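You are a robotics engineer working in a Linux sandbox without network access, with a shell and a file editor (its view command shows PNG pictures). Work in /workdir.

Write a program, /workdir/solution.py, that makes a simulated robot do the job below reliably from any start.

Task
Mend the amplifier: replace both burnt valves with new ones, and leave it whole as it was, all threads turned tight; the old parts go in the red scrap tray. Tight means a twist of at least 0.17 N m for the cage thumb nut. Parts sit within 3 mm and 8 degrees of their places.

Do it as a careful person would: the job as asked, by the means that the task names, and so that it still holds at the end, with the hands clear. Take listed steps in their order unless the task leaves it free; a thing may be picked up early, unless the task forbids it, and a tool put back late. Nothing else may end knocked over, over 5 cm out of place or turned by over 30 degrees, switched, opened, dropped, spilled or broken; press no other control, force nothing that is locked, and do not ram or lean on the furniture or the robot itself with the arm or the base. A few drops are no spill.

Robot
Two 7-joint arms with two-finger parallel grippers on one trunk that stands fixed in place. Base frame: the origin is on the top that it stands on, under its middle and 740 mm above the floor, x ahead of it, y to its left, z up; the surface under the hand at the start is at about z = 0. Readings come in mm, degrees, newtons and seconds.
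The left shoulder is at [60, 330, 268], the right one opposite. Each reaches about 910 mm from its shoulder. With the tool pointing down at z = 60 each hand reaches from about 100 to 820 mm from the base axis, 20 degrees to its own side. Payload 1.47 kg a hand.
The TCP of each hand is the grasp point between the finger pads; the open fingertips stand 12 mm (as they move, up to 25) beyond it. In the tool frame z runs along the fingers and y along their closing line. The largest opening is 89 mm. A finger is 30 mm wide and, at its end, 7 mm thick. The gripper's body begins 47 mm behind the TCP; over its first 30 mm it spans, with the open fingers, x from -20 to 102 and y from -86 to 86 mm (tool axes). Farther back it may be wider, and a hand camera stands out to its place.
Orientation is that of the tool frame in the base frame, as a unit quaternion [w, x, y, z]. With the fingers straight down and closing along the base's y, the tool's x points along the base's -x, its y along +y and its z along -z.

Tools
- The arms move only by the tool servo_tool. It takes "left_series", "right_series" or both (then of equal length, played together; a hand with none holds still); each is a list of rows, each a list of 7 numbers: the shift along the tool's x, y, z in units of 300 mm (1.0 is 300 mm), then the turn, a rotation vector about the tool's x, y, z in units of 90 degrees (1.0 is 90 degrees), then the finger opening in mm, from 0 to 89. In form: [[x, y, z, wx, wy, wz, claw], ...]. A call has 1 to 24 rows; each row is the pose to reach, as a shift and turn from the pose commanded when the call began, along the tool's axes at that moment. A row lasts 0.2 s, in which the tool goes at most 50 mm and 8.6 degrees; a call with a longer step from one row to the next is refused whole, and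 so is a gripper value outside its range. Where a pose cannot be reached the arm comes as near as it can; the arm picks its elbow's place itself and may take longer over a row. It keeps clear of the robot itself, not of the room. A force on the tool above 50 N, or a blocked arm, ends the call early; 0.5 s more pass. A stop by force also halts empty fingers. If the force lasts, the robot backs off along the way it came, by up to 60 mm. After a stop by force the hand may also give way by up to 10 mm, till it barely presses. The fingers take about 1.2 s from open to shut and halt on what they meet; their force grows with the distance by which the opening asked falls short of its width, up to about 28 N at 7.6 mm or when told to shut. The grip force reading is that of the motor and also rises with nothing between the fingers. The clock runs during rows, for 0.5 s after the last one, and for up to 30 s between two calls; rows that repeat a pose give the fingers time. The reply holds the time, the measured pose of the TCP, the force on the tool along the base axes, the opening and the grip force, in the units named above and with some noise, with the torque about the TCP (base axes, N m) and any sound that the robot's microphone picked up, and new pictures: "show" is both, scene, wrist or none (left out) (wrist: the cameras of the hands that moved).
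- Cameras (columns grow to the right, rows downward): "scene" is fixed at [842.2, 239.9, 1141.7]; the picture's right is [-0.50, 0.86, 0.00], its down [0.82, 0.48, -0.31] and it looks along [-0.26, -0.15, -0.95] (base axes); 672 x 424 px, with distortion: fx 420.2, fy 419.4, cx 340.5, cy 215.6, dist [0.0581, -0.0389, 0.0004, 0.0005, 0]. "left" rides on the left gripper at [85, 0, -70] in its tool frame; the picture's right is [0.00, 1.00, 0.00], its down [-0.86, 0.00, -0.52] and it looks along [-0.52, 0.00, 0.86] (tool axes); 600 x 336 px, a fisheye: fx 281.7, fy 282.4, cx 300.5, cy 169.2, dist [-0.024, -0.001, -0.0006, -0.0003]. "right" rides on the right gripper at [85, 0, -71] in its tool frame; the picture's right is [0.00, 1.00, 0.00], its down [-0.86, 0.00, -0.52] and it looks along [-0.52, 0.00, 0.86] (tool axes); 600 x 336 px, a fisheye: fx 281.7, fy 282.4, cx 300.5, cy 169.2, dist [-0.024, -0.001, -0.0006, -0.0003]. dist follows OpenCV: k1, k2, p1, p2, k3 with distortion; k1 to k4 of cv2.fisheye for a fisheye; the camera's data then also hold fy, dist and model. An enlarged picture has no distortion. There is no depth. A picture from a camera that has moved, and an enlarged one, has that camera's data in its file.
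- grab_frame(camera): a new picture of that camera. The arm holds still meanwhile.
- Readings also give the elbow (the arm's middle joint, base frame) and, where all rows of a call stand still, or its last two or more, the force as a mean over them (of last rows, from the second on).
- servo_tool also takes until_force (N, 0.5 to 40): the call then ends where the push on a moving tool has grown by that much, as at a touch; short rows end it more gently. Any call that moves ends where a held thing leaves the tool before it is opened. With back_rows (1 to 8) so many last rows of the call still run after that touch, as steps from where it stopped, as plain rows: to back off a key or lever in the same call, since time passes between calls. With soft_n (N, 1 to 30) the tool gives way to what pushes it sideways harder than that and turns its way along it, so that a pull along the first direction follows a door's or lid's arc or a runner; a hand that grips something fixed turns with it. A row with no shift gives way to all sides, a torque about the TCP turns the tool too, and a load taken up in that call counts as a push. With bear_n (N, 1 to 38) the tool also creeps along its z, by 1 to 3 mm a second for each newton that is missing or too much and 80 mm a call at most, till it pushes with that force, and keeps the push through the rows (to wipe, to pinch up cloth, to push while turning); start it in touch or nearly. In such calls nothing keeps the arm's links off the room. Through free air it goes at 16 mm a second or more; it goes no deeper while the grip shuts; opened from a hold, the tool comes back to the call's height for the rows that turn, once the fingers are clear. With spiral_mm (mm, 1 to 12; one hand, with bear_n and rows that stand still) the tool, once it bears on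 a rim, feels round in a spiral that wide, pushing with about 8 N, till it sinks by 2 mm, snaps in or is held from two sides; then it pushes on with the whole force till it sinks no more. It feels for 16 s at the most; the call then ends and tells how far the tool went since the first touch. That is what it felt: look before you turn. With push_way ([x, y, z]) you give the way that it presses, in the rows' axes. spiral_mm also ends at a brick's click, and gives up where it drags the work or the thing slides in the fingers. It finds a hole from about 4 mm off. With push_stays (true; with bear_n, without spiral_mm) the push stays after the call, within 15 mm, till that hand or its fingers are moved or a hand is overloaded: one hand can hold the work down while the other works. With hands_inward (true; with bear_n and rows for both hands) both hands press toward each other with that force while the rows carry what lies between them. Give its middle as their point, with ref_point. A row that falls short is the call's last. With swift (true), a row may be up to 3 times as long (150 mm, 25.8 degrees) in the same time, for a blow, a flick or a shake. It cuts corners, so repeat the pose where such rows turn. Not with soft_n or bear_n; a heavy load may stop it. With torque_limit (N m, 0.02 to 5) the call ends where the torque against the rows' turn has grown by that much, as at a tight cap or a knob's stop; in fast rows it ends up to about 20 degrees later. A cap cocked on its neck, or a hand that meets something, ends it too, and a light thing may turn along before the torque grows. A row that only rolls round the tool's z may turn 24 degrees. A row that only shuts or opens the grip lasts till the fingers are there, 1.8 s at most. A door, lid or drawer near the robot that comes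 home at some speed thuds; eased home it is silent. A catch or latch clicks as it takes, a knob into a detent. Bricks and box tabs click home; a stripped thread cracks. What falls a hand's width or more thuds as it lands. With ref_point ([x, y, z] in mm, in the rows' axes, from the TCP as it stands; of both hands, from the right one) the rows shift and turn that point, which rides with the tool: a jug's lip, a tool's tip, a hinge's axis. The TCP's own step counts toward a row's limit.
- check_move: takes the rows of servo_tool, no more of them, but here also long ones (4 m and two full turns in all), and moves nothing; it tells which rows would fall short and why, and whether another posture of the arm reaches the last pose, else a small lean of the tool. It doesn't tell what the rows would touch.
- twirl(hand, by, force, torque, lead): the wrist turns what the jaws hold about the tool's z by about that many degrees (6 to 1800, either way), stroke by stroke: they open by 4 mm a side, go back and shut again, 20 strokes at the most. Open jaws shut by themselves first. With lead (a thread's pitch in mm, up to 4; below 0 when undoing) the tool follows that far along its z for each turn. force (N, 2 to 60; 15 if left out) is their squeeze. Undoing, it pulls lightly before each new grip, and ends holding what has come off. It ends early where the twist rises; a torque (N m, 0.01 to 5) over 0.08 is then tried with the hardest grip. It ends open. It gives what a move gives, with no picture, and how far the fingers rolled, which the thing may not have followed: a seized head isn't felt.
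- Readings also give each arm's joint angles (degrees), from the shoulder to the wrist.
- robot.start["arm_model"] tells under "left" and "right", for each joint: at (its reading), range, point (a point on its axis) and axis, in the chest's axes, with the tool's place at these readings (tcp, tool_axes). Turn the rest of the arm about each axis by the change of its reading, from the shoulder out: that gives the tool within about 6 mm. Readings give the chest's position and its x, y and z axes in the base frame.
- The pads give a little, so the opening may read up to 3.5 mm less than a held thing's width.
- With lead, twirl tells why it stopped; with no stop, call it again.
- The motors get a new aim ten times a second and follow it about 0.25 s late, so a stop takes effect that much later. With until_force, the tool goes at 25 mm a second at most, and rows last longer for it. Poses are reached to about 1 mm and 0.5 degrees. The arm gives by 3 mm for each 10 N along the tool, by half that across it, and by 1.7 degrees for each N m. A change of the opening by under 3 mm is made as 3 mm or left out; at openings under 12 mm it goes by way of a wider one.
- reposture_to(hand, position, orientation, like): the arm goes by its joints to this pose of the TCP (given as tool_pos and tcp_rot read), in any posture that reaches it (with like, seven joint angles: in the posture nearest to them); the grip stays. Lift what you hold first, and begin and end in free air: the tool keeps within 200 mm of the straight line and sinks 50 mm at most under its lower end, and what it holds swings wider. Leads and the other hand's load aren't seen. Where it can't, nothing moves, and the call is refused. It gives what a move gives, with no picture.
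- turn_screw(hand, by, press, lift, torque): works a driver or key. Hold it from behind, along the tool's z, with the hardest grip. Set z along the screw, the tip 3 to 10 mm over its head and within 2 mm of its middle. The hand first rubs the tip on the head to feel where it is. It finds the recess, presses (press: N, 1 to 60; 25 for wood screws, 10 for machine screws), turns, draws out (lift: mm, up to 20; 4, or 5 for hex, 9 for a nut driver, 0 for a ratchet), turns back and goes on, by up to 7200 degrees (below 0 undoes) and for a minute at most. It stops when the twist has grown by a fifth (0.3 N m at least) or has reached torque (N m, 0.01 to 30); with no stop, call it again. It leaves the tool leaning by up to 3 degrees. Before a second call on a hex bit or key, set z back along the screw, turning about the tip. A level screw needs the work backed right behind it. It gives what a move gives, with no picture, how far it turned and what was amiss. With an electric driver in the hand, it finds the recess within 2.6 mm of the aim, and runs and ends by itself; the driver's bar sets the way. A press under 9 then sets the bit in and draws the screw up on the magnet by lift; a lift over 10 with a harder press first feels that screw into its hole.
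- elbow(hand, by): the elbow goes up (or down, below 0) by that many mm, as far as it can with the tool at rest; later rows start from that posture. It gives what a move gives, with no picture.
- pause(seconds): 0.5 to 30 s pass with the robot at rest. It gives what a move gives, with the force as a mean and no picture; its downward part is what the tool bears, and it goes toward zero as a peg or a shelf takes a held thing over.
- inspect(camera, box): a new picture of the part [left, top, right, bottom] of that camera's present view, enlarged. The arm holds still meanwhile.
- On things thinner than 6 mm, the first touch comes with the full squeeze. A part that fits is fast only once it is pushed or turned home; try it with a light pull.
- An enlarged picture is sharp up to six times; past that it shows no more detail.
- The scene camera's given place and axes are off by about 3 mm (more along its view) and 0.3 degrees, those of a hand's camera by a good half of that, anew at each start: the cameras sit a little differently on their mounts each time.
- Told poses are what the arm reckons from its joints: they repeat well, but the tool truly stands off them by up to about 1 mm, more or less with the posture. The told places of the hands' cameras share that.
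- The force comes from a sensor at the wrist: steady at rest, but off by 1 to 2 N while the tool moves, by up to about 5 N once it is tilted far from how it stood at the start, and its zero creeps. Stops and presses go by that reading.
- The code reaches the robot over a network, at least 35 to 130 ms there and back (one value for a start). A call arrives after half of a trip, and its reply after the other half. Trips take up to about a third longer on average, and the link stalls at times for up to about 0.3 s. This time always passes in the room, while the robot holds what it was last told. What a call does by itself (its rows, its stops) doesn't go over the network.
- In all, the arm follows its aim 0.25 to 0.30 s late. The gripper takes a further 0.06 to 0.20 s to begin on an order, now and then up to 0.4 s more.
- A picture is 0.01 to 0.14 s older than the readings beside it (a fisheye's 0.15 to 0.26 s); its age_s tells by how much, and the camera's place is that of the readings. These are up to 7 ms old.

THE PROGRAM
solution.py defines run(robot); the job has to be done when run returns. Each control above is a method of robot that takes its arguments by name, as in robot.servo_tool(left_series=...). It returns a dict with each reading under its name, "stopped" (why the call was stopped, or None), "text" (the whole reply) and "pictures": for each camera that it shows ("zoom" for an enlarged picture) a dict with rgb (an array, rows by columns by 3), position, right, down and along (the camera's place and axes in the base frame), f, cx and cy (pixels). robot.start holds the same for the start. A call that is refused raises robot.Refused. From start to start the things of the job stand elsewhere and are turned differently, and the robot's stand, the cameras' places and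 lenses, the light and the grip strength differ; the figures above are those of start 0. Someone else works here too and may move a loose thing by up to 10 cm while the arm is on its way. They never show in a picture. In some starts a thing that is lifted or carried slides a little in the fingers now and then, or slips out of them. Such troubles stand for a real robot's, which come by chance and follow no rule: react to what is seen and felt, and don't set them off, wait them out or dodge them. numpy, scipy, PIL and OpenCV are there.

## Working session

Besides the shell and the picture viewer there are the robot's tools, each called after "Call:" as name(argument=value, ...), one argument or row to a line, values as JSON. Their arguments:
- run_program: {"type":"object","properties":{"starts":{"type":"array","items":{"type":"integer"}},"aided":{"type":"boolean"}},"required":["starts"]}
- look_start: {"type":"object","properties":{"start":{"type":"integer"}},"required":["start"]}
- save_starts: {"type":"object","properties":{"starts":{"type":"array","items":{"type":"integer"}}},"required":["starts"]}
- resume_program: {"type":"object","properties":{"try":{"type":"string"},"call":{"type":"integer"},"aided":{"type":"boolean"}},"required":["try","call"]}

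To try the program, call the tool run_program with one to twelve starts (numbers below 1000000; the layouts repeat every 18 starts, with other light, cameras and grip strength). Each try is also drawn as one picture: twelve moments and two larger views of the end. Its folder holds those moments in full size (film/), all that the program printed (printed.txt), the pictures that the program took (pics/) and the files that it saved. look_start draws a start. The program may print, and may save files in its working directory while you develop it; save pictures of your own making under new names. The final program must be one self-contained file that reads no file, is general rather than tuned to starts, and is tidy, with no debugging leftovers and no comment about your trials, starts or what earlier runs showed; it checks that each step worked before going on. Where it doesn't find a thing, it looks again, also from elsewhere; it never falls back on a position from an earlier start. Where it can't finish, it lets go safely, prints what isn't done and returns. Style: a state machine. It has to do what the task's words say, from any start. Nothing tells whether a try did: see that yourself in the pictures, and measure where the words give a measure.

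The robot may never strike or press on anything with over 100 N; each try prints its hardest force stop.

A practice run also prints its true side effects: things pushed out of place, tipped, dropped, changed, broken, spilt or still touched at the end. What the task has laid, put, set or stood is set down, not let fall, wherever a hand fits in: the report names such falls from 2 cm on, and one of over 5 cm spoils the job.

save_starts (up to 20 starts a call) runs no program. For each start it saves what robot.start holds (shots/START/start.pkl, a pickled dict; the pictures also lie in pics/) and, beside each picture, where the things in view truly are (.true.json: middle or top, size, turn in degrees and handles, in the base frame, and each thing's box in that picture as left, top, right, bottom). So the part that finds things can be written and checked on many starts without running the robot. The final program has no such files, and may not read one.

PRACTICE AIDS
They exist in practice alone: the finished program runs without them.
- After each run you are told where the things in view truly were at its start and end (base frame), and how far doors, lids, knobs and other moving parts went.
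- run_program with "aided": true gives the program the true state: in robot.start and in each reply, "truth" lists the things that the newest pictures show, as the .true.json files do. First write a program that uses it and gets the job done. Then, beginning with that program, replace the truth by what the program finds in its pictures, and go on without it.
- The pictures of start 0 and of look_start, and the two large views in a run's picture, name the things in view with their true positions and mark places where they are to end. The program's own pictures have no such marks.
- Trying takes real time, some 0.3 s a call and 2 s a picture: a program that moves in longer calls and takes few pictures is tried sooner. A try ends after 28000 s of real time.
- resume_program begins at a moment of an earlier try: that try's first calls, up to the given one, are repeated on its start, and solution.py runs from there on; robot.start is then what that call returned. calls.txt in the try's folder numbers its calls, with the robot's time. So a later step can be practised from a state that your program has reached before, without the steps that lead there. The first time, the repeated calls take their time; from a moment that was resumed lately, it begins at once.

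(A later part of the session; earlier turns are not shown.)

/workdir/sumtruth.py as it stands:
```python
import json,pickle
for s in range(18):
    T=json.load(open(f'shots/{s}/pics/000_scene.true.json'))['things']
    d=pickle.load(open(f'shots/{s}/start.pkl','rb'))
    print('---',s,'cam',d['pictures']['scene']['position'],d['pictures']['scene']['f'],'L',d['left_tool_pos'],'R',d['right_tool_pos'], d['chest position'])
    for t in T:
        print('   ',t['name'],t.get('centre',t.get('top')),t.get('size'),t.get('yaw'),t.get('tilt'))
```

View /workdir/v/sc0.png

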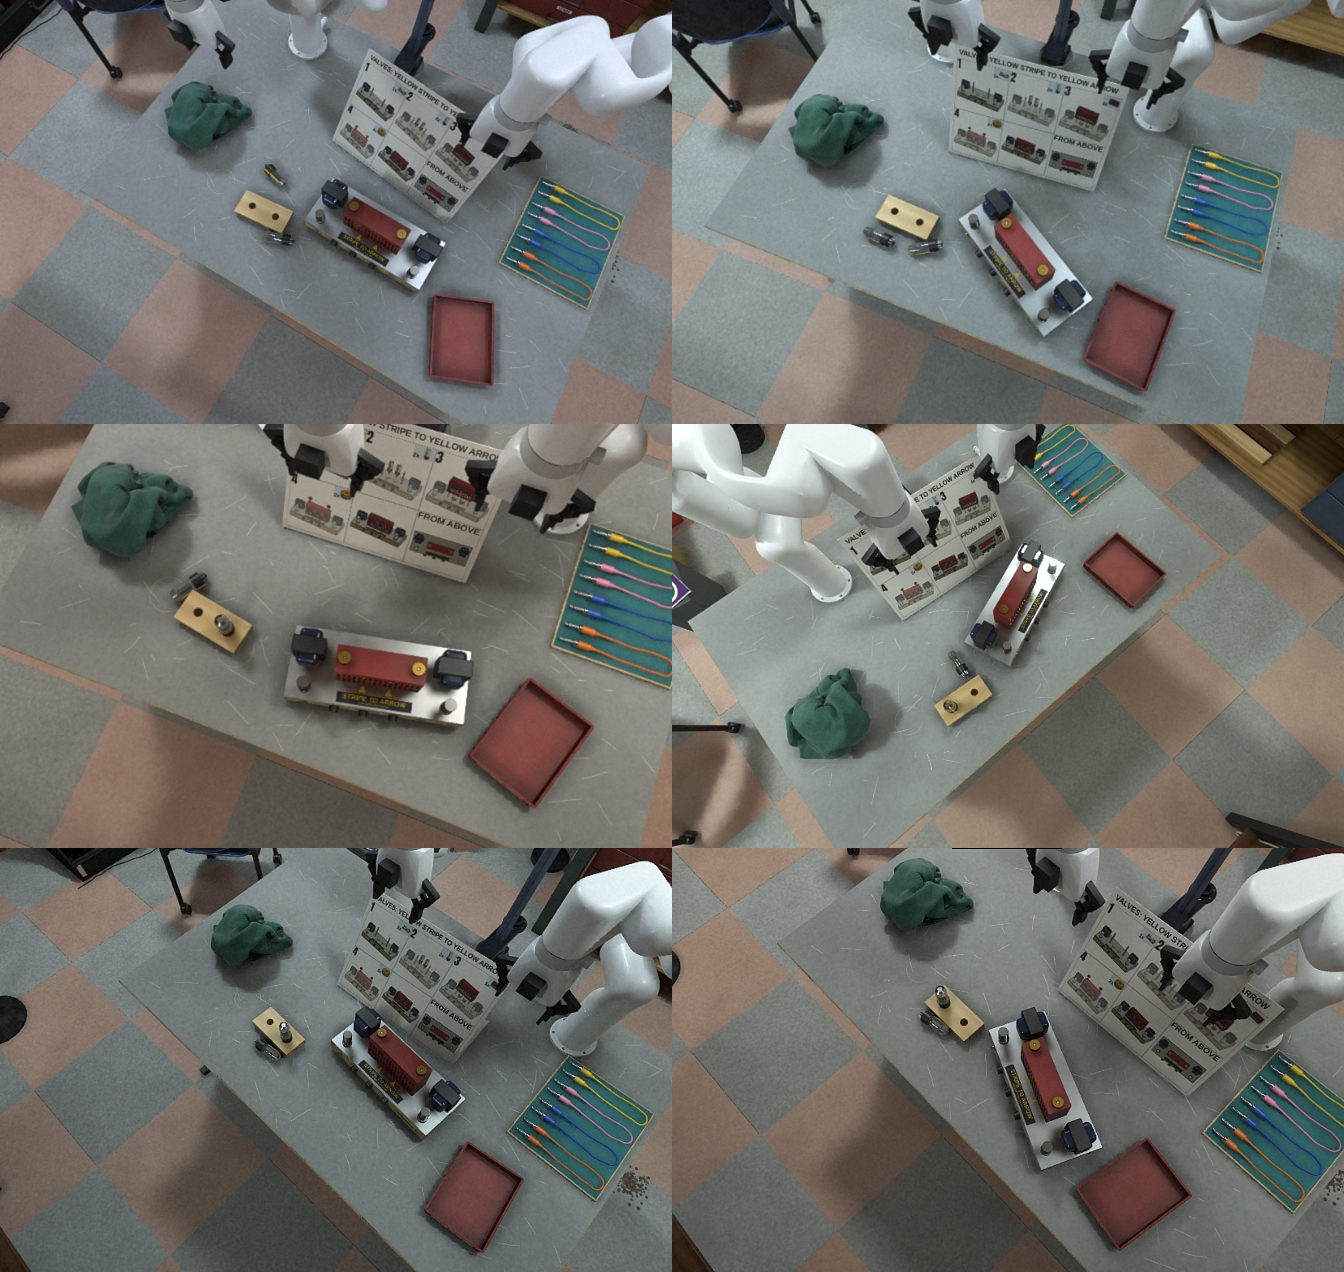

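View /workdir/v/sc1.png

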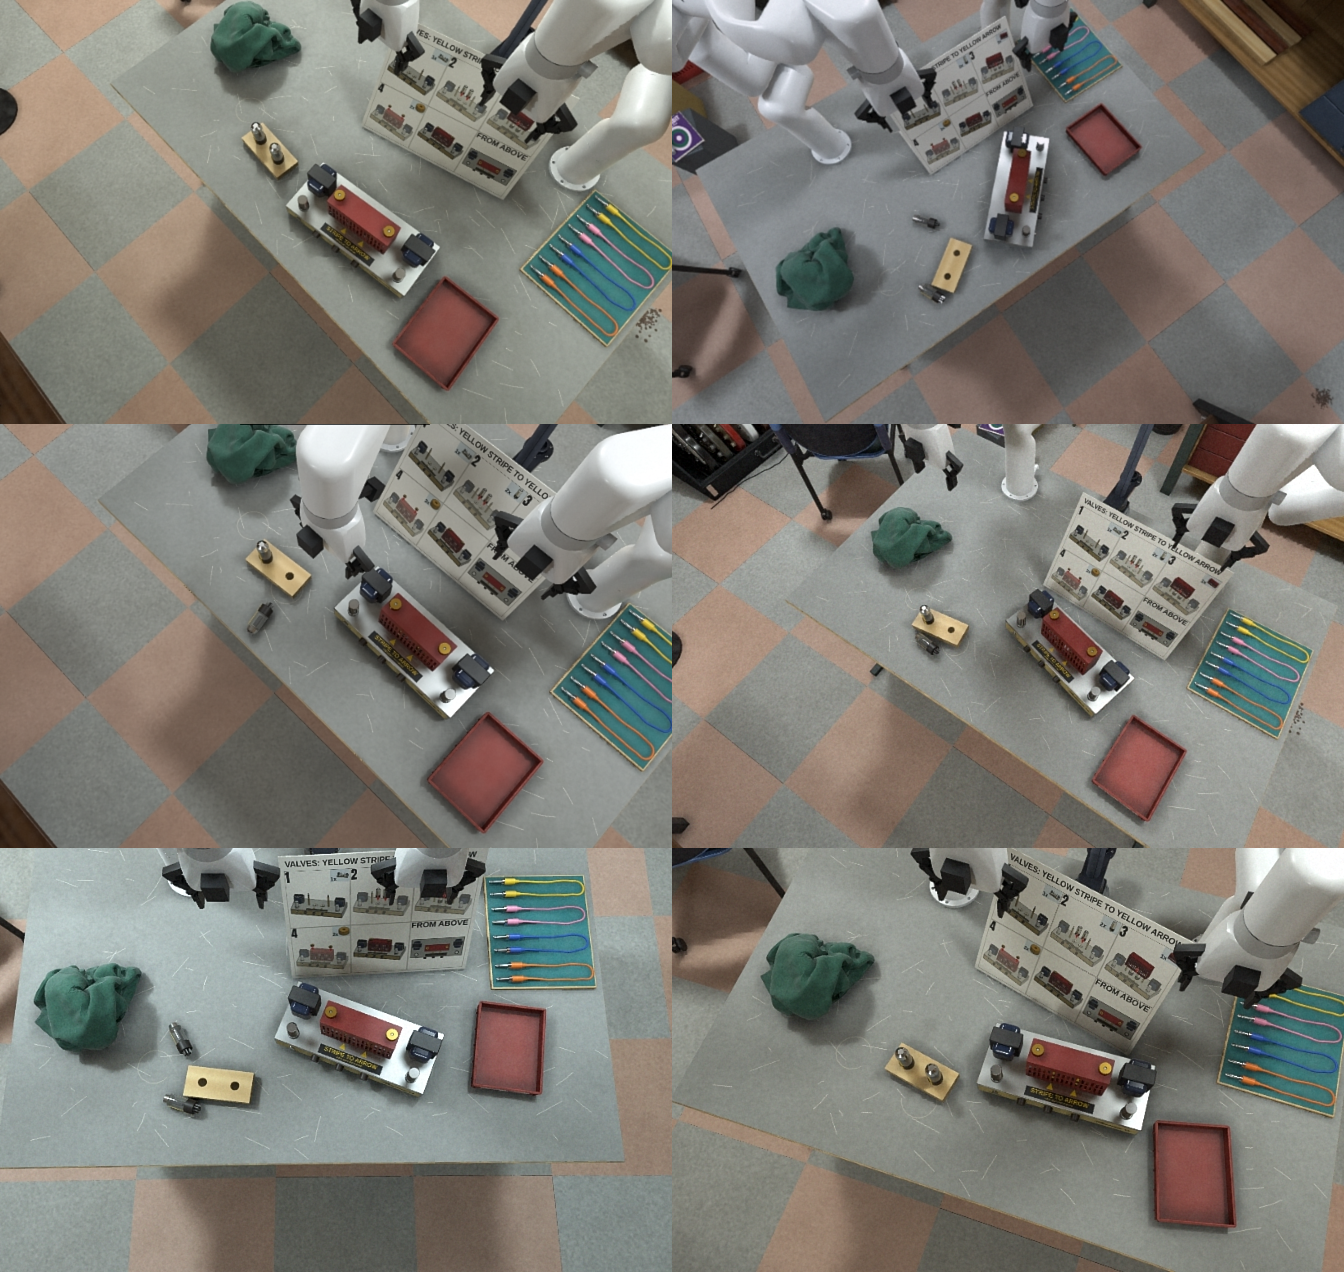

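View /workdir/v/sc2.png

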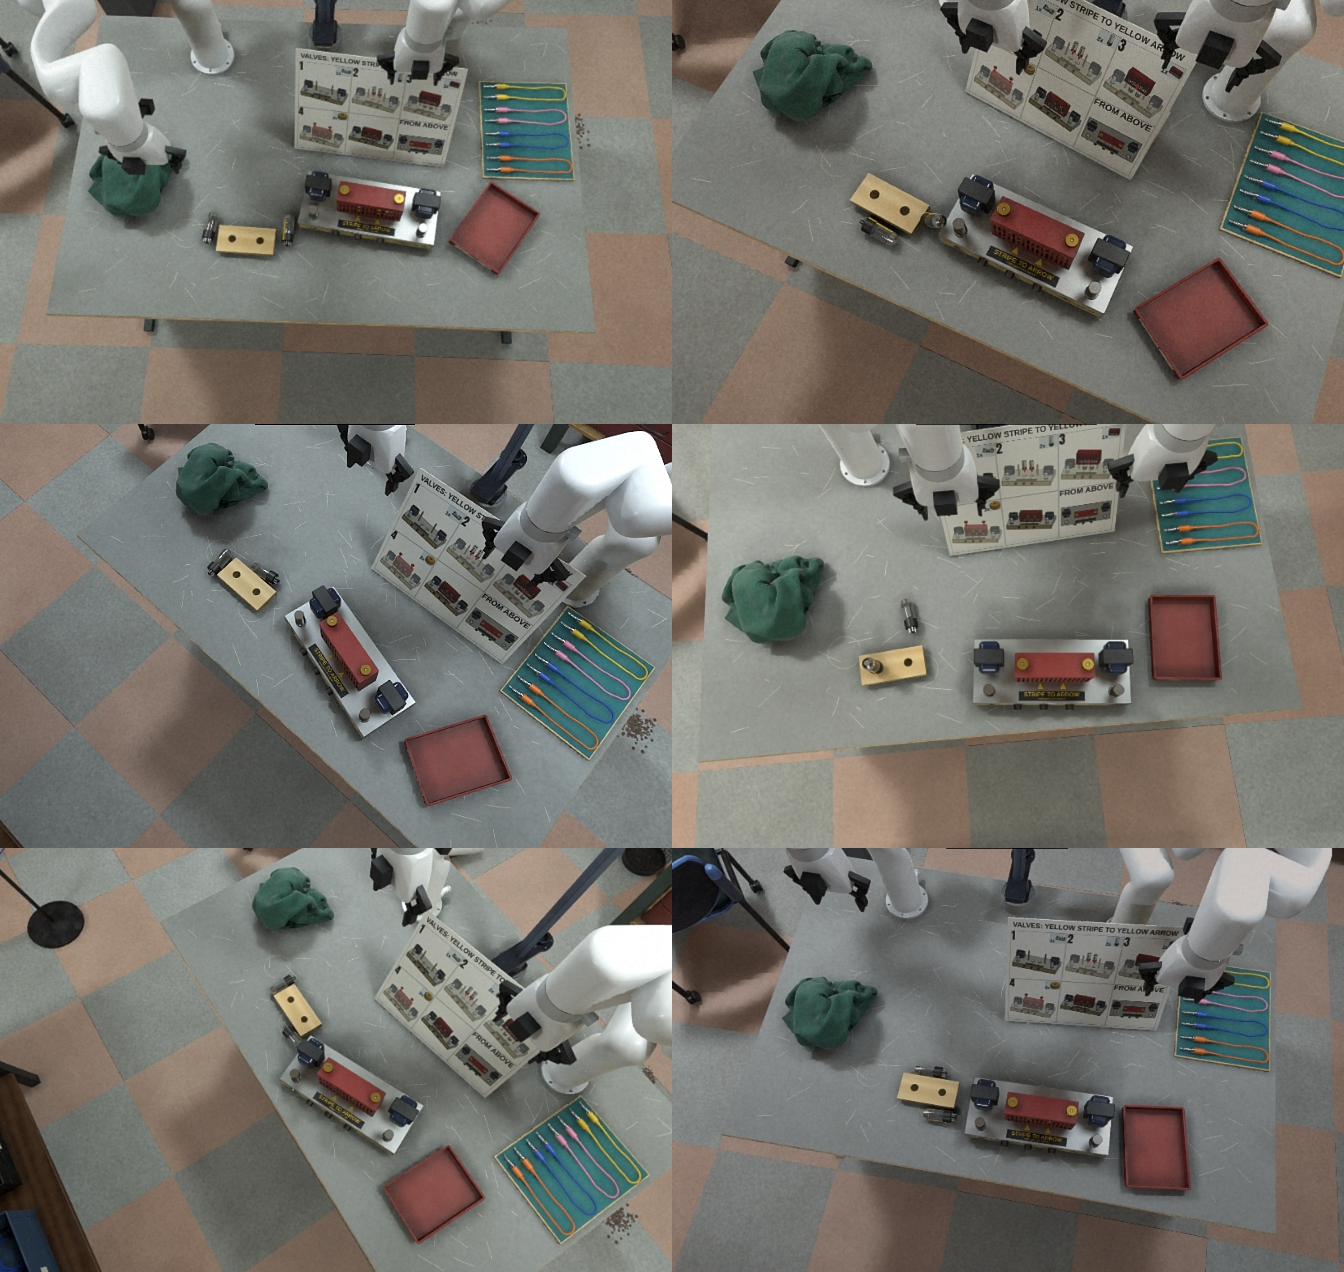

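```bash
cd /workdir; mkdir -p src; cat > src/base0.py <<'E'
import math, json, pickle, time
import numpy as np, cv2
from scipy.spatial.transform import Rotation as Rot

def quat_R(q): return Rot.from_quat([q[1],q[2],q[3],q[0]]).as_matrix()
def R_quat(R):
    x,y,z,w=Rot.from_matrix(R).as_quat(); return [float(w),float(x),float(y),float(z)]
def rot(axis,deg):
    a=np.asarray(axis,float); return Rot.from_rotvec(a/np.linalg.norm(a)*math.radians(deg)).as_matrix()
DOWN=np.diag([-1.,1,-1])
def down(yaw=0,pitch=0): return rot([0,0,1],yaw)@DOWN@rot([0,1,0],pitch)

class X:
    def __init__(s,robot):
        s.r=robot; s.last=robot.start; s.n=0
        s.claw={h:min(89,robot.start[h+'_opening']) for h in('left','right')}
    def call(s,name,**k):
        t=time.time()
        r=getattr(s.r,name)(**k)
        if 'left_tool_pos' in r: s.last=r
        return r
    def pose(s,h): return np.array(s.last[h+'_tool_pos']),quat_R(s.last[h+'_tcp_rot'])
    def rows(s,h,p,R,claw,step=45,turn=8):
        p0,R0=s.pose(h)
        d=R0.T@(np.array(p,float)-p0); w=Rot.from_matrix(R0.T@R).as_rotvec(degrees=True)
        n=max(1,math.ceil(np.linalg.norm(d)/step),math.ceil(np.linalg.norm(w)/turn))
        return [[*map(float,d*i/n/300),*map(float,w*i/n/90),float(claw)] for i in range(1,n+1)]
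    def go(s,h,p=None,R=None,claw=None,step=45,turn=8,hold=0,**k):
        p0,R0=s.pose(h)
        if p is None:p=p0
        if R is None:R=R0
        if claw is not None: s.claw[h]=claw
        while True:
            rows=s.rows(h,p,R,s.claw[h],step,turn)
            rows+= [rows[-1]]*hold
            r=s.call('servo_tool',**{h+'_series':rows[:24]},**k)
            if len(rows)<=24 or r['stopped']: break
        s.say(h,r)
        return r
    def say(s,h,r):
        extra=[l for l in r['text'].split('\n') if not l.startswith(('left_','right_','chest','time_s'))]
        print(f"t={r['time_s']:.1f}",h,r[h+'_tool_pos'],'F',r[h+'_wrist_force'],'T',r[h+'_wrist_torque'],'op',r[h+'_opening'],r[h+'_grip_force'],'stop',r['stopped'],extra)
    def keep(s,r,key,name):
        pic=r['pictures'][key]
        pickle.dump({'pic':pic,'state':{k:v for k,v in s.last.items() if k not in('pictures',)},'truth':r.get('truth')},open(name+'.pkl','wb'))
        cv2.imwrite(name+'.png',pic['rgb'][:,:,::-1])
        return pic
    def frame(s,c,name): return s.keep(s.call('grab_frame',camera=c),c,name)
    def zoom(s,c,box,name): return s.keep(s.call('inspect',camera=c,box=[int(round(b)) for b in box]),'zoom',name)

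def project(pic,P):
    P=np.atleast_2d(np.array(P,float))-pic['position']
    c=np.stack([P@pic['right'],P@pic['down'],P@pic['along']],1)
    fy=pic.get('fy',pic['f']); m=pic.get('model')
    if m=='fisheye':
        r=np.hypot(c[:,0],c[:,1]); th=np.arctan2(r,c[:,2]); k=pic['dist']
        td=th*(1+k[0]*th**2+k[1]*th**4+k[2]*th**6+k[3]*th**8)
        sc=td/np.maximum(r,1e-9); x,y=c[:,0]*sc,c[:,1]*sc
    else:
        x,y=c[:,0]/c[:,2],c[:,1]/c[:,2]
        if m=='radial':
            k1,k2,p1,p2,k3=pic['dist']; r2=x*x+y*y; g=1+k1*r2+k2*r2**2+k3*r2**3
            x,y=x*g+2*p1*x*y+p2*(r2+2*x*x),y*g+p1*(r2+2*y*y)+2*p2*x*y
    return np.stack([pic['f']*x+pic['cx'],fy*y+pic['cy']],1)
def boxat(pic,P,half):
    u,v=project(pic,P)[0]; return [u-half,v-half,u+half,v+half]
def things(r,name):
    T=r['truth']
    if isinstance(T,dict): T=T.get('things',T)
    return [t for t in T if t['name']==name]
E
cat > src/e1.py <<'E'
def run(robot):
    x=X(robot); st=robot.start
    print([a for a in dir(robot) if not a.startswith('_')]); print(type(st['truth'])); print(str(st['truth'])[:600])
    import os; print(os.getcwd(), os.path.exists('/workdir/src'))
    sc=st['pictures']['scene']
    t=time.time()
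    p=x.zoom('scene',[290,15,480,170],'leaflet'); print({k:(v if k!='rgb' else v.shape) for k,v in p.items()}, time.time()-t)
    p=x.zoom('scene',[290,160,450,260],'amp'); print({k:(v if k!='rgb' else v.shape) for k,v in p.items()})
    p=x.zoom('scene',[190,200,310,275],'valves'); print({k:(v if k!='rgb' else v.shape) for k,v in p.items()})
    x.go('right',[600,-240,130],down(0))
    p=x.frame('right','r1')
    p=x.zoom('right',boxat(p,[590,-282,15],70),'r1z'); print({k:(v if k!='rgb' else v.shape) for k,v in p.items()})
    x.go('left',[500,140,360],down(0))
    x.go('left',[520,140,230],down(-8))
    p=x.frame('left','l1')
    p=x.zoom('left',boxat(p,[520,73,149],40),'l1z'); print({k:(v if k!='rgb' else v.shape) for k,v in p.items()})
    x.go('left',[560,250,300],down(0))
    p=x.zoom('scene',[290,40,475,170],'leaflet2')
    print(x.last['text'])
E
cat src/base0.py src/e1.py > solution.py
```

```text
(no output)
```

Call:
run_program(
  starts=[12],
  aided=true,
)

```text
start 12: the program ran to its end; ended at 9 s after 12 calls; force stops 0; side effects: none; picture: runs/002_start12/film.png
truly, at the start (base frame, mm): amplifier chassis middle [536.0, 140.0, 77.0], turned 82.0 degrees; valve cage middle [529.0, 140.0, 96.0], turned 82.0 degrees; new valve middle [590.0, -282.0, 15.0], turned -99.0 degrees; new valve middle [591.0, -75.0, 15.0], turned 91.0 degrees; cage thumb nut middle [520.0, 73.0, 149.0], turned 82.0 degrees; cage thumb nut middle [539.0, 208.0, 149.0], turned 82.0 degrees; burnt valve middle [526.0, 115.0, 84.0], turned 82.0 degrees; burnt valve middle [533.0, 166.0, 84.0], turned 82.0 degrees; red scrap tray top [565.0, 472.0, 3.0], turned 55.0 degrees; amplifier leaflet middle [274.0, 146.0, 133.0], turned 84.0 degrees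; green band t-shirt middle [461.0, -494.0, 46.0], its own corners (two of the hem, then the upper outer ends) [[363.0, -451.0, 2.0], [395.0, -470.0, 1.0], [365.0, -534.0, 30.0], [365.0, -519.0, 4.0]], the middle of its top edge [520.0, -515.0, 79.0], 13% lying open; valve block middle [622.0, -183.0, 12.0], turned 88.0 degrees; blue jack plug middle [324.0, 496.0, 16.0], turned 178.0 degrees; blue jack plug middle [290.0, 496.0, 16.0], turned 1.0 degrees
truly, at the end (base frame, mm): amplifier chassis middle [536.0, 140.0, 77.0], turned 82.0 degrees; valve cage middle [529.0, 140.0, 96.0], turned 82.0 degrees; new valve middle [590.0, -282.0, 15.0], turned -99.0 degrees; new valve middle [591.0, -75.0, 15.0], turned 91.0 degrees; cage thumb nut middle [520.0, 73.0, 149.0], turned 82.0 degrees; cage thumb nut middle [539.0, 208.0, 149.0], turned 82.0 degrees; burnt valve middle [526.0, 115.0, 84.0], turned 82.0 degrees; burnt valve middle [533.0, 166.0, 84.0], turned 82.0 degrees; red scrap tray top [565.0, 472.0, 3.0], turned 55.0 degrees; valve block middle [622.0, -183.0, 12.0], turned 88.0 degrees; green band t-shirt middle [461.0, -494.0, 46.0], its own corners (two of the hem, then the upper outer ends) [[363.0, -451.0, 2.0], [395.0, -470.0, 1.0], [365.0, -534.0, 30.0], [365.0, -519.0, 4.0]], the middle of its top edge [520.0, -515.0, 79.0], 13% lying open; amplifier leaflet middle [274.0, 146.0, 133.0], turned 84.0 degrees; red scrap tray middle [565.0, 472.0, 15.0], turned 55.0 degrees; orange jack plug middle [398.0, 496.0, 16.0], turned 1.0 degrees; orange jack plug middle [364.0, 496.0, 16.0], turned 0.0 degrees
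e_s': 0.015, 'rgb': (422, 672, 3)} 0.9386091232299805
{'position': array([ 995.9,   83.8, 1479.3]), 'right': array([-0.0364,  0.9993,  0.    ]), 'down': array([ 0.9544,  0.0348, -0.2965]), 'along': array([-0.2963, -0.0108, -0.955 ]), 'f': 2397.4, 'cx': 212.3, 'cy': 234.6, 'age_s': 0.041, 'rgb': (422, 672, 3)}
{'position': array([ 995.9,   83.8, 1479.3]), 'right': array([-0.0364,  0.9993,  0.    ]), 'down': array([ 0.9544,  0.0348, -0.2965]), 'along': array([-0.2963, -0.0108, -0.955 ]), 'f': 3205.6, 'cx': 843.3, 'cy': 87.7, 'age_s': 0.024, 'rgb': (422, 672, 3)}
t=2.5 right [599.8, -240.2, 129.4] F [0.1, 0.0, -0.1] T [0.0, 0.0, 0.0] op 88.8 0.1 stop None ["right joints allow a turn about the tool's z of: [340.0, -40.0]"]
{'position': array([ 515.1, -240.5,  199.9]), 'right': array([2.e-04, 1.e+00, 1.e-04]), 'down': array([ 8.559e-01, -1.000e-04,  5.172e-01]), 'along': array([ 5.172e-01, -1.000e-04, -8.559e-01]), 'f': 1049.8, 'cx': 550.1, 'cy': 493.6, 'age_s': 0.224, 'rgb': (600, 600, 3)}
t=5.3 left [498.9, 140.4, 359.7] F [0.3, 0.4, -0.3] T [-0.06, 0.04, 0.0] op 88.8 0.1 stop None ["left joints allow a turn about the tool's z of: [10.0, -330.0]"]
t=6.5 left [519.9, 140.6, 230.1] F [-0.1, 0.8, 0.2] T [-0.12, -0.01, 0.0] op 88.8 0.1 stop None ["left joints allow a turn about the tool's z of: [0.0, -360.0]"]
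{'position': array([435.7, 152.2, 300.2]), 'right': array([ 0.1393,  0.9903, -0.0038]), 'down': array([ 0.848 , -0.1173,  0.517 ]), 'along': array([ 0.5115, -0.0753, -0.856 ]), 'f': 1790.6, 'cx': 983.8, 'cy': 272.8, 'age_s': 0.175, 'rgb': (600, 600, 3)}
t=9.1 left [560.9, 247.5, 300.7] F [0.0, 0.0, -0.2] T [0.0, -0.01, 0.0] op 88.8 0.0 stop None ["left joints allow a turn about the tool's z of: [0.0, -360.0]"]
time_s: 9.1
left_tool_pos: [560.9, 247.5, 300.7]
left_tcp_rot: [0.002, -0.001, 1.0, 0.002]
left_wrist_force: [0.0, 0.0, -0.2]
left_wrist_torque: [0.0, -0.01, 0.0]
left_opening: 88.8
left_grip_force: 0.0
left_joint angles: [56.8, 8.2, -50.9, 98.5, 6.4, 76.2, -175.2]
left_elbow: [135.0, 290.0, 553.1]
right_tool_pos: [599.8, -240.1, 129.6]
right_tcp_rot: [0.001, 0.001, 1.0, 0.0]
right_wrist_force: [0.1, 0.0, -0.2]
right_wrist_torque: [0.0, 0.01, 0.0]
right_opening: 88.8
right_grip_force: 0.0
right_joint angles: [131.3, -49.0, -105.4, 103.4, -50.9, 69.6, -138.3]
right_elbow: [249.9, -470.1, 450.0]
left joints allow a turn about the tool's z of: [0.0, -360.0]
chest position: [0.0, 0.1, 267.9]
chest axes: [[1.0, 0.0, 0.0], [0.0, 1.0, 0.0], [0.0, 0.0, 1.0]]
```

```bash
cd /workdir; ls -R runs/002_start12 | head -60; head -c 1500 runs/002_start12/printed.txt; cat runs/002_start12/calls.txt
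```

```text
runs/002_start12:
amp.pkl
amp.png
calls.txt
film
film.png
l1.pkl
l1.png
l1z.pkl
l1z.png
leaflet.pkl
leaflet.png
leaflet2.pkl
leaflet2.png
pics
printed.txt
r1.pkl
r1.png
r1z.pkl
r1z.png
solution.py
valves.pkl
valves.png

runs/002_start12/film:
00_0s.png
01_0s.png
02_0s.png
03_5s.png
04_5s.png
05_5s.png
06_5s.png
07_5s.png
08_5s.png
09_9s.png
10_9s.png
11_9s.png

runs/002_start12/pics:
000_left.json
000_left.png
000_right.json
000_right.png
000_scene.json
000_scene.png
001_zoom.json
001_zoom.png
002_zoom.json
002_zoom.png
003_zoom.json
003_zoom.png
005_right.json
005_right.png
006_zoom.json
006_zoom.png
010_left.json
010_left.png
011_zoom.json
011_zoom.png
013_zoom.json
['Refused', 'start']
<class 'list'>
[{'name': 'amplifier chassis', 'centre': [536.0, 140.0, 77.0], 'size': [360.0, 163.0, 153.0], 'yaw': 82.0, 'tilt': 0, 'foot_top_z': [0.0, 153.0]}, {'name': 'valve cage', 'centre': [529.0, 140.0, 96.0], 'size': [168.0, 52.0, 92.0], 'yaw': 82.0, 'tilt': 0, 'foot_top_z': [50.0, 143.0]}, {'name': 'new valve', 'centre': [590.0, -282.0, 15.0], 'size': [32.0, 32.0, 88.0], 'yaw': -99.0, 'tilt': 92, 'foot_top_z': [-8.0, 39.0]}, {'name': 'new valve', 'centre': [591.0, -75.0, 15.0], 'size': [32.0, 32.0, 88.0], 'yaw': 91.0, 'tilt': 92, 'foot_top_z': [-8.0, 39.0]}, {'name': 'cage thumb nut', 'centre': [520
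/workdir/runs/002_start12 True
{'position': array([ 995.9,   83.8, 1479.3]), 'right': array([-0.0364,  0.9993,  0.    ]), 'down': array([ 0.9544,  0.0348, -0.2965]), 'along': array([-0.2963, -0.0108, -0.955 ]), 'f': 1562.0, 'cx': 214.7, 'cy': 547.0, 'age_s': 0.015, 'rgb': (422, 672, 3)} 0.9386091232299805
{'position': array([ 995.9,   83.8, 1479.3]), 'right': array([-0.0364,  0.9993,  0.    ]), 'down': array([ 0.9544,  0.0348, -0.2965]), 'along': array([-0.2963, -0.0108, -0.955 ]), 'f': 2397.4, 'cx': 212.3, 'cy': 234.6, 'age_s': 0.041, 'rgb': (422, 672, 3)}
{'position': array([ 995.9,   83.8, 1479.3]), 'right': array([-0.0364,  0.9993,  0.    ]), 'down': array([ 0.9544,  0.0348, -0.2965]), 'along': array([-0.2963, -0.0108, -0.955 ]), 'f': 3205.6, 'cx': 843.3, 'cy': 87.7, 'age_s': 0.024, 'rgb': (422, 672, 3)}
t=2.5 right [599.8, -240.2, 129.4] F [0.1, 1 0.1 s inspect
2 0.3 s inspect
3 0.4 s inspect
4 2.5 s servo_tool
5 2.6 s grab_frame
6 2.8 s inspect
7 5.3 s servo_tool
8 6.5 s servo_tool
9 6.7 s grab_frame
10 6.8 s inspect
11 9.1 s servo_tool
12 9.2 s inspect
```

```bash
cd /workdir; cat > mont.py <<'E'
import sys,cv2,numpy as np
# mont.py out cols scale files...
out,cols,sc=sys.argv[1],int(sys.argv[2]),float(sys.argv[3])
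ims=[cv2.imread(f) for f in sys.argv[4:]]
ims=[cv2.resize(i,None,fx=sc,fy=sc,interpolation=cv2.INTER_AREA if sc<1 else cv2.INTER_CUBIC) for i in ims]
rows=[]
for k in range(0,len(ims),cols):
    r=ims[k:k+cols]; h=max(i.shape[0] for i in r)
    rows.append(np.hstack([cv2.copyMakeBorder(i,0,h-i.shape[0]+2,0,2,0) for i in r]))
w=max(r.shape[1] for r in rows)
cv2.imwrite(out,np.vstack([cv2.copyMakeBorder(r,0,0,0,w-r.shape[1],0) for r in rows]))
E
R=runs/002_start12; python3 mont.py v/a.png 2 1 $R/leaflet2.png $R/amp.png $R/valves.png $R/r1.png $R/r1z.png $R/l1z.png
```

```text
(no output)
```

View /workdir/v/a.png

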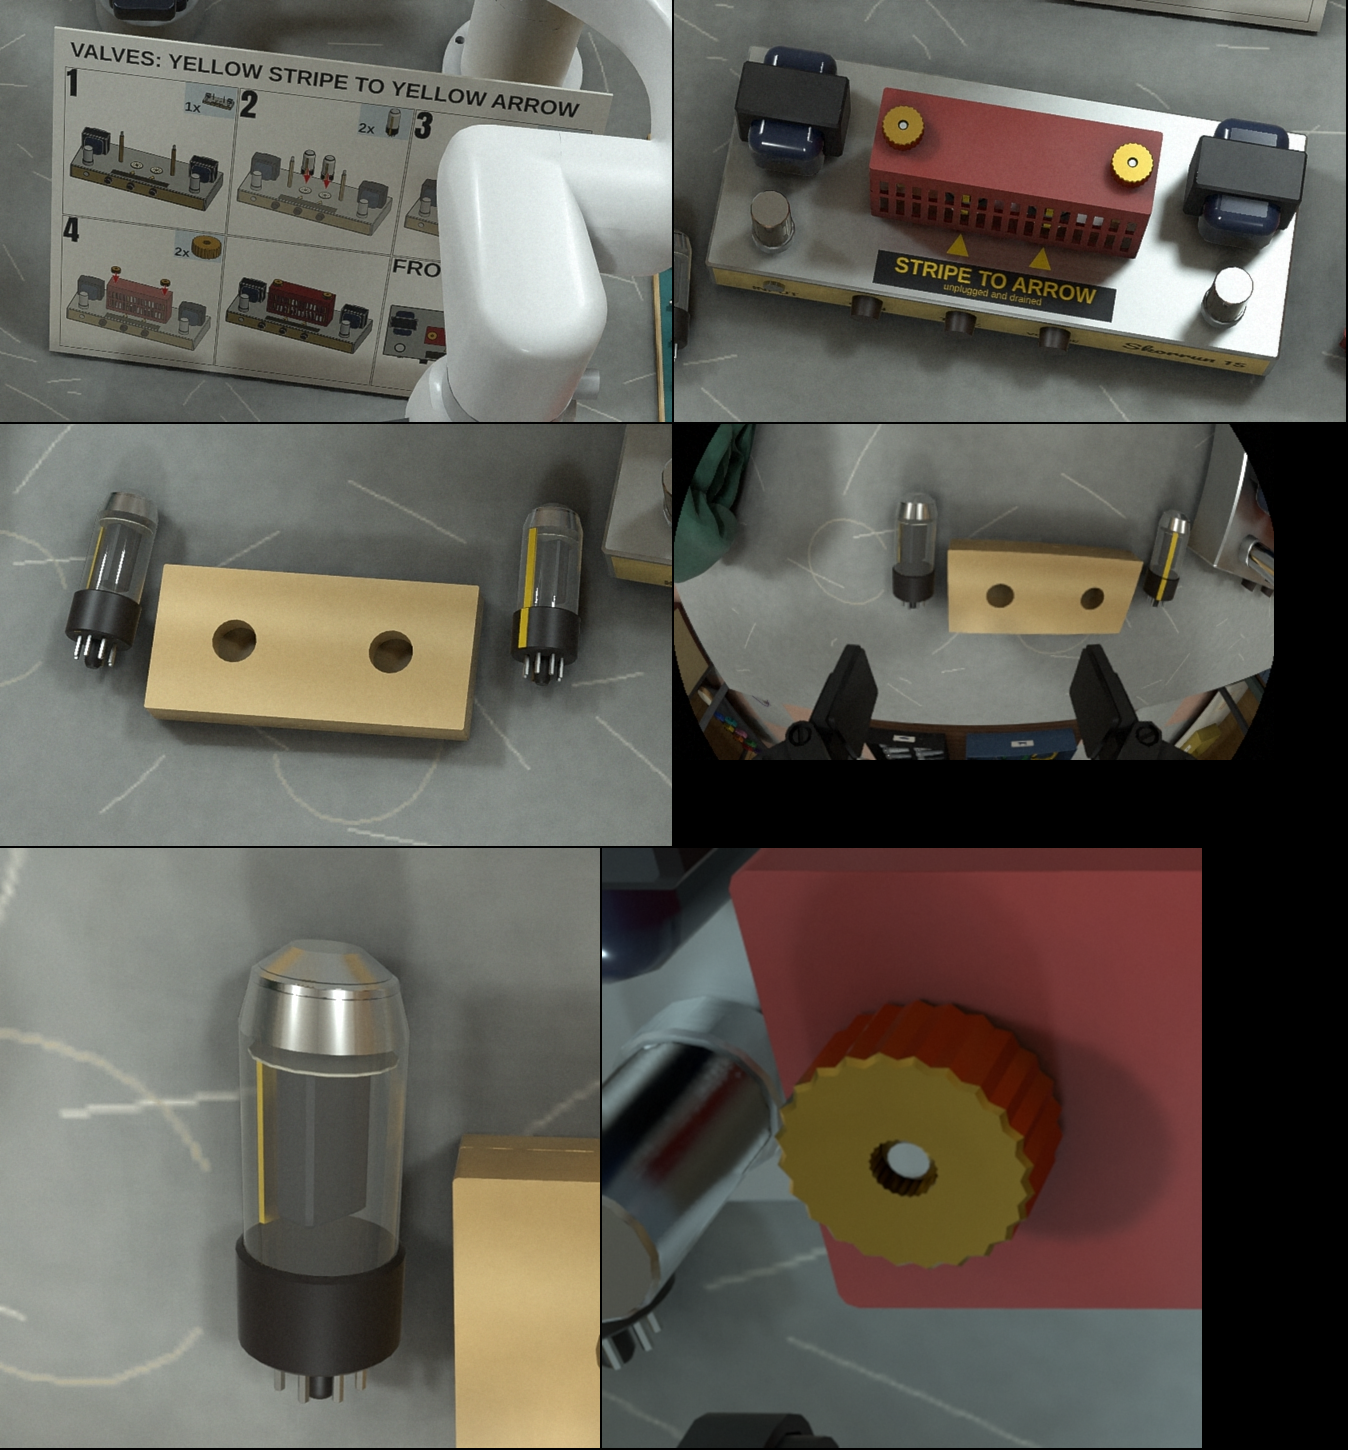

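```bash
cd /workdir
cat > src/e2.py <<'E'
def run(robot):
    x=X(robot); st=robot.start
    ch=things(st,'valve cage')[0]; yaw=ch['yaw']-90
    nuts=sorted([np.array(t['centre']) for t in things(st,'cage thumb nut')],key=lambda p:p[1])
    h='right'
    x.go('left',[400,400,380],down(0))
    R=down(yaw+90)
    print(robot.check_move(right_series=x.rows(h,nuts[0]+[0,0,200],R,50,step=3000,turn=400))['text'])
    x.go(h,nuts[0]+[0,0,200],down(yaw),claw=50)
    x.go(h,nuts[0]+[0,0,60],claw=40)
    x.frame(h,'a')
    x.go(h,nuts[0]+[0,0,22],hold=2)
    p=x.frame(h,'b')
    x.go(h,nuts[0]+[0,0,10],until_force=5,step=4)
    x.go(h,nuts[0]+[0,0,18],hold=1)
    x.go(h,claw=0)
    x.zoom(h,boxat(p,nuts[0],80),'c')
    t=time.time()
    r=x.call('twirl',hand=h,by=-720,force=30,lead=-1.0); x.say(h,r); print(time.time()-t)
    print([ (t['name'],t['centre'],t['yaw']) for t in r.get('truth',[]) if 'nut' in t['name']])
    r=x.call('grab_frame',camera=h); x.keep(r,h,'d')
    print([ (t['name'],t['centre'],t['yaw']) for t in r.get('truth',[]) if 'nut' in t['name']])
E
cat src/base0.py src/e2.py > solution.py
```

```text
(no output)
```

Call:
run_program(
  starts=[6],
  aided=true,
)

```text
start 6: the program ran to its end; ended at 82 s after 13 calls; force stops 0; side effects: none; picture: runs/003_start6/film.png
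truly, at the start (base frame, mm): amplifier chassis middle [585.0, 65.0, 77.0], turned 98.0 degrees; valve cage middle [579.0, 64.0, 96.0], turned 98.0 degrees; new valve middle [596.0, -294.0, 54.0], turned 87.0 degrees; new valve middle [601.0, -220.0, 54.0], turned 87.0 degrees; cage thumb nut middle [588.0, -3.0, 149.0], turned 98.0 degrees; cage thumb nut middle [569.0, 131.0, 149.0], turned 98.0 degrees; burnt valve middle [582.0, 38.0, 84.0], turned 98.0 degrees; burnt valve middle [575.0, 90.0, 84.0], turned 98.0 degrees; red scrap tray top [612.0, 371.0, 3.0], turned 96.0 degrees; amplifier leaflet middle [221.0, 31.0, 133.0], turned 105.0 degrees; valve block middle [598.0, -257.0, 12.0], turned 87.0 degrees
truly, at the end (base frame, mm): amplifier chassis middle [585.0, 65.0, 77.0], turned 98.0 degrees; valve cage middle [579.0, 64.0, 96.0], turned 98.0 degrees; new valve middle [596.0, -294.0, 54.0], turned 87.0 degrees; new valve middle [601.0, -220.0, 54.0], turned 87.0 degrees; cage thumb nut middle [588.0, -3.0, 150.0], turned 97.0 degrees; cage thumb nut middle [569.0, 131.0, 149.0], turned 98.0 degrees; burnt valve middle [582.0, 38.0, 84.0], turned 98.0 degrees; burnt valve middle [575.0, 90.0, 84.0], turned 98.0 degrees; red scrap tray top [612.0, 371.0, 3.0], turned 96.0 degrees; valve block middle [598.0, -257.0, 12.0], turned 87.0 degrees; amplifier leaflet middle [221.0, 31.0, 133.0], turned 105.0 degrees; orange jack plug middle [348.0, 446.0, 16.0], turned 1.0 degrees; orange jack plug middle [314.0, 446.0, 16.0], turned 0.0 degrees; blue jack plug middle [274.0, 446.0, 16.0], turned 178.0 degrees; blue jack plug middle [240.0, 446.0, 16.0], turned 1.0 degrees; red scrap tray middle [612.0, 371.0, 15.0], turned 96.0 degrees
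t=2.6 left [399.7, 399.2, 379.8] F [0.7, 0.2, -0.2] T [-0.03, 0.1, 0.0] op 88.9 0.0 stop None ["left joints allow a turn about the tool's z of: [60.0, -360.0]"]
right hand would fall short: row 1 (row 1: joint 7 at its end (1 is at the shoulder); short by 75.0 mm and 32.0 degrees; another posture of the arm reaches the last pose)
t=4.7 right [587.8, -1.7, 349.1] F [0.2, 0.1, 0.4] T [-0.01, 0.01, 0.0] op 49.9 0.0 stop None ["right joints allow a turn about the tool's z of: [350.0, -20.0]"]
t=6.2 right [588.4, -4.4, 208.9] F [0.2, 0.1, 0.1] T [0.0, 0.01, 0.0] op 40.0 0.1 stop None ["right joints allow a turn about the tool's z of: [360.0, -20.0]"]
t=7.5 right [587.6, -3.8, 170.7] F [0.2, 0.1, -0.2] T [-0.01, 0.03, 0.0] op 40.0 0.1 stop None ["right joints allow a turn about the tool's z of: [360.0, -20.0]"]
t=8.9 right [588.1, -3.4, 167.0] F [-0.1, -0.6, 0.8] T [0.02, -0.03, -0.01] op 40.0 0.1 stop stopped in row 3 (right hand): the force on the tool changed by as much as was asked; the commanded pose now lies on the row's line, as far along as the tool got ["right joints allow a turn about the tool's z of: [360.0, -20.0]", "stopped in row 3 (right hand): the force on the tool changed by as much as was asked; the commanded pose now lies on the row's line, as far along as the tool got"]
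t=9.9 right [588.1, -3.2, 167.0] F [0.0, -0.5, 0.8] T [0.03, -0.02, -0.01] op 40.0 0.0 stop None ["right joints allow a turn about the tool's z of: [360.0, -20.0]"]
t=11.3 right [588.3, -3.0, 168.1] F [-0.3, -0.6, 2.6] T [0.04, -0.03, 0.02] op 24.9 28.0 stop None ["right joints allow a turn about the tool's z of: [360.0, -20.0]"]
t=82.3 right [588.3, -3.0, 170.2] F [0.3, 0.0, 0.1] T [0.01, 0.04, 0.0] op 38.1 0.0 stop None ['fingers rolled: -720.0', 'strokes: 6']
225.22316575050354
[('cage thumb nut', [588.0, -3.0, 150.0], 97.0), ('cage thumb nut', [569.0, 131.0, 149.0], 98.0)]
[('cage thumb nut', [588.0, -3.0, 150.0], 97.0), ('cage thumb nut', [569.0, 131.0, 149.0], 98.0)]
```

```bash
cd /workdir; R=runs/003_start6; cat $R/calls.txt; python3 mont.py v/a.png 2 1 $R/a.png $R/b.png $R/c.png $R/d.png
```

```text
1 2.6 s servo_tool
2 2.9 s check_move
3 4.7 s servo_tool
4 6.2 s servo_tool
5 6.2 s grab_frame
6 7.5 s servo_tool
7 7.5 s grab_frame
8 8.9 s servo_tool
9 9.9 s servo_tool
10 11.3 s servo_tool
11 11.4 s inspect
12 82.3 s twirl
13 82.3 s grab_frame
```

View /workdir/v/a.png

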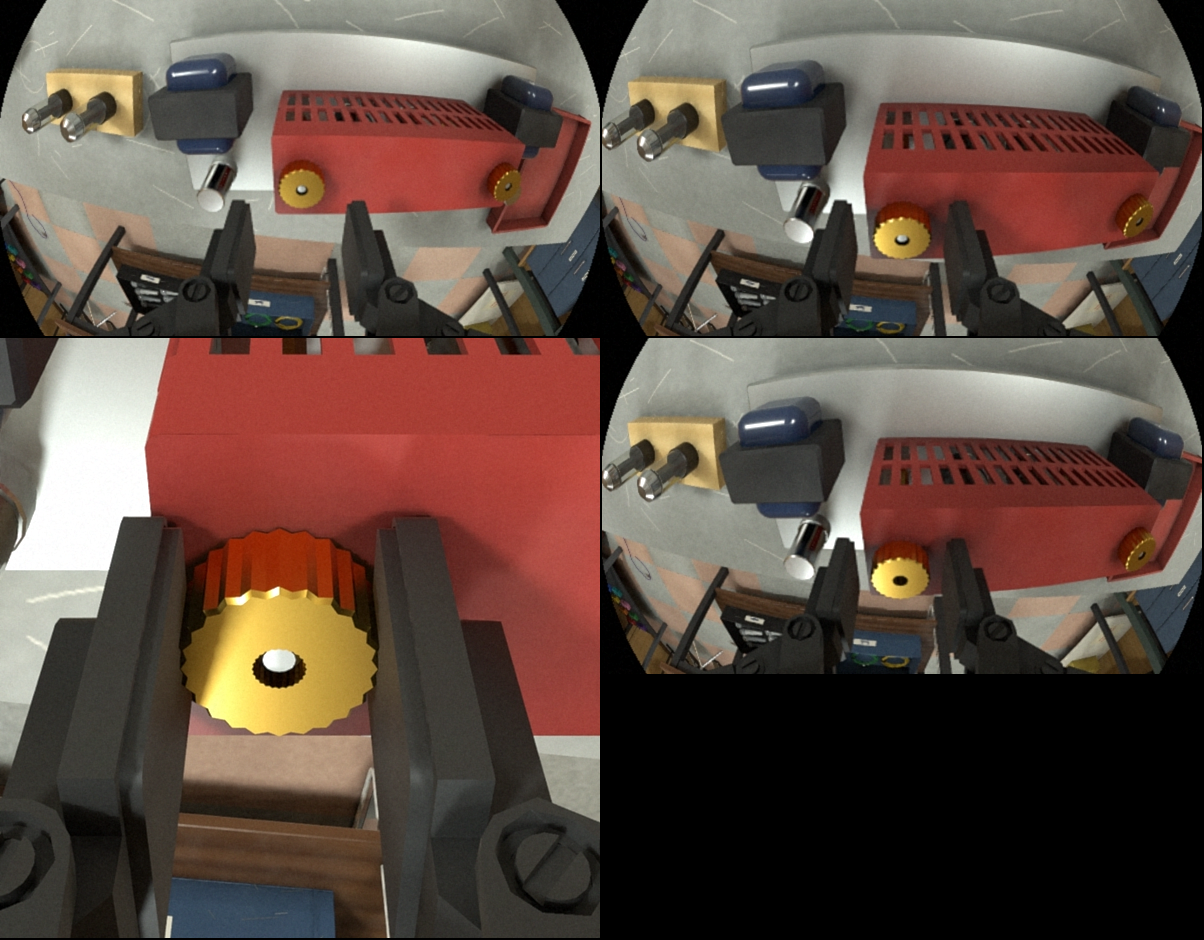

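Call:
save_starts(
  starts=[18,19,20,21,22,23,24,25,26,27,28,29,30,31,32,33,34,35],
)

```text
shots/18: start.pkl, pics/000_scene.true.json, pics/000_right.true.json, pics/000_left.true.json
shots/19: start.pkl, pics/000_scene.true.json, pics/000_right.true.json, pics/000_left.true.json
shots/20: start.pkl, pics/000_scene.true.json, pics/000_right.true.json, pics/000_left.true.json
shots/21: start.pkl, pics/000_scene.true.json, pics/000_right.true.json, pics/000_left.true.json
shots/22: start.pkl, pics/000_scene.true.json, pics/000_right.true.json, pics/000_left.true.json
shots/23: start.pkl, pics/000_scene.true.json, pics/000_right.true.json, pics/000_left.true.json
shots/24: start.pkl, pics/000_scene.true.json, pics/000_right.true.json, pics/000_left.true.json
shots/25: start.pkl, pics/000_scene.true.json, pics/000_right.true.json, pics/000_left.true.json
shots/26: start.pkl, pics/000_scene.true.json, pics/000_right.true.json, pics/000_left.true.json
shots/27: start.pkl, pics/000_scene.true.json, pics/000_right.true.json, pics/000_left.true.json
shots/28: start.pkl, pics/000_scene.true.json, pics/000_right.true.json, pics/000_left.true.json
shots/29: start.pkl, pics/000_scene.true.json, pics/000_right.true.json, pics/000_left.true.json
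shots/30: start.pkl, pics/000_scene.true.json, pics/000_right.true.json, pics/000_left.true.json
shots/31: start.pkl, pics/000_scene.true.json, pics/000_right.true.json, pics/000_left.true.json
shots/32: start.pkl, pics/000_scene.true.json, pics/000_right.true.json, pics/000_left.true.json
shots/33: start.pkl, pics/000_scene.true.json, pics/000_right.true.json, pics/000_left.true.json
shots/34: start.pkl, pics/000_scene.true.json, pics/000_right.true.json, pics/000_left.true.json
shots/35: start.pkl, pics/000_scene.true.json, pics/000_right.true.json, pics/000_left.true.json
```

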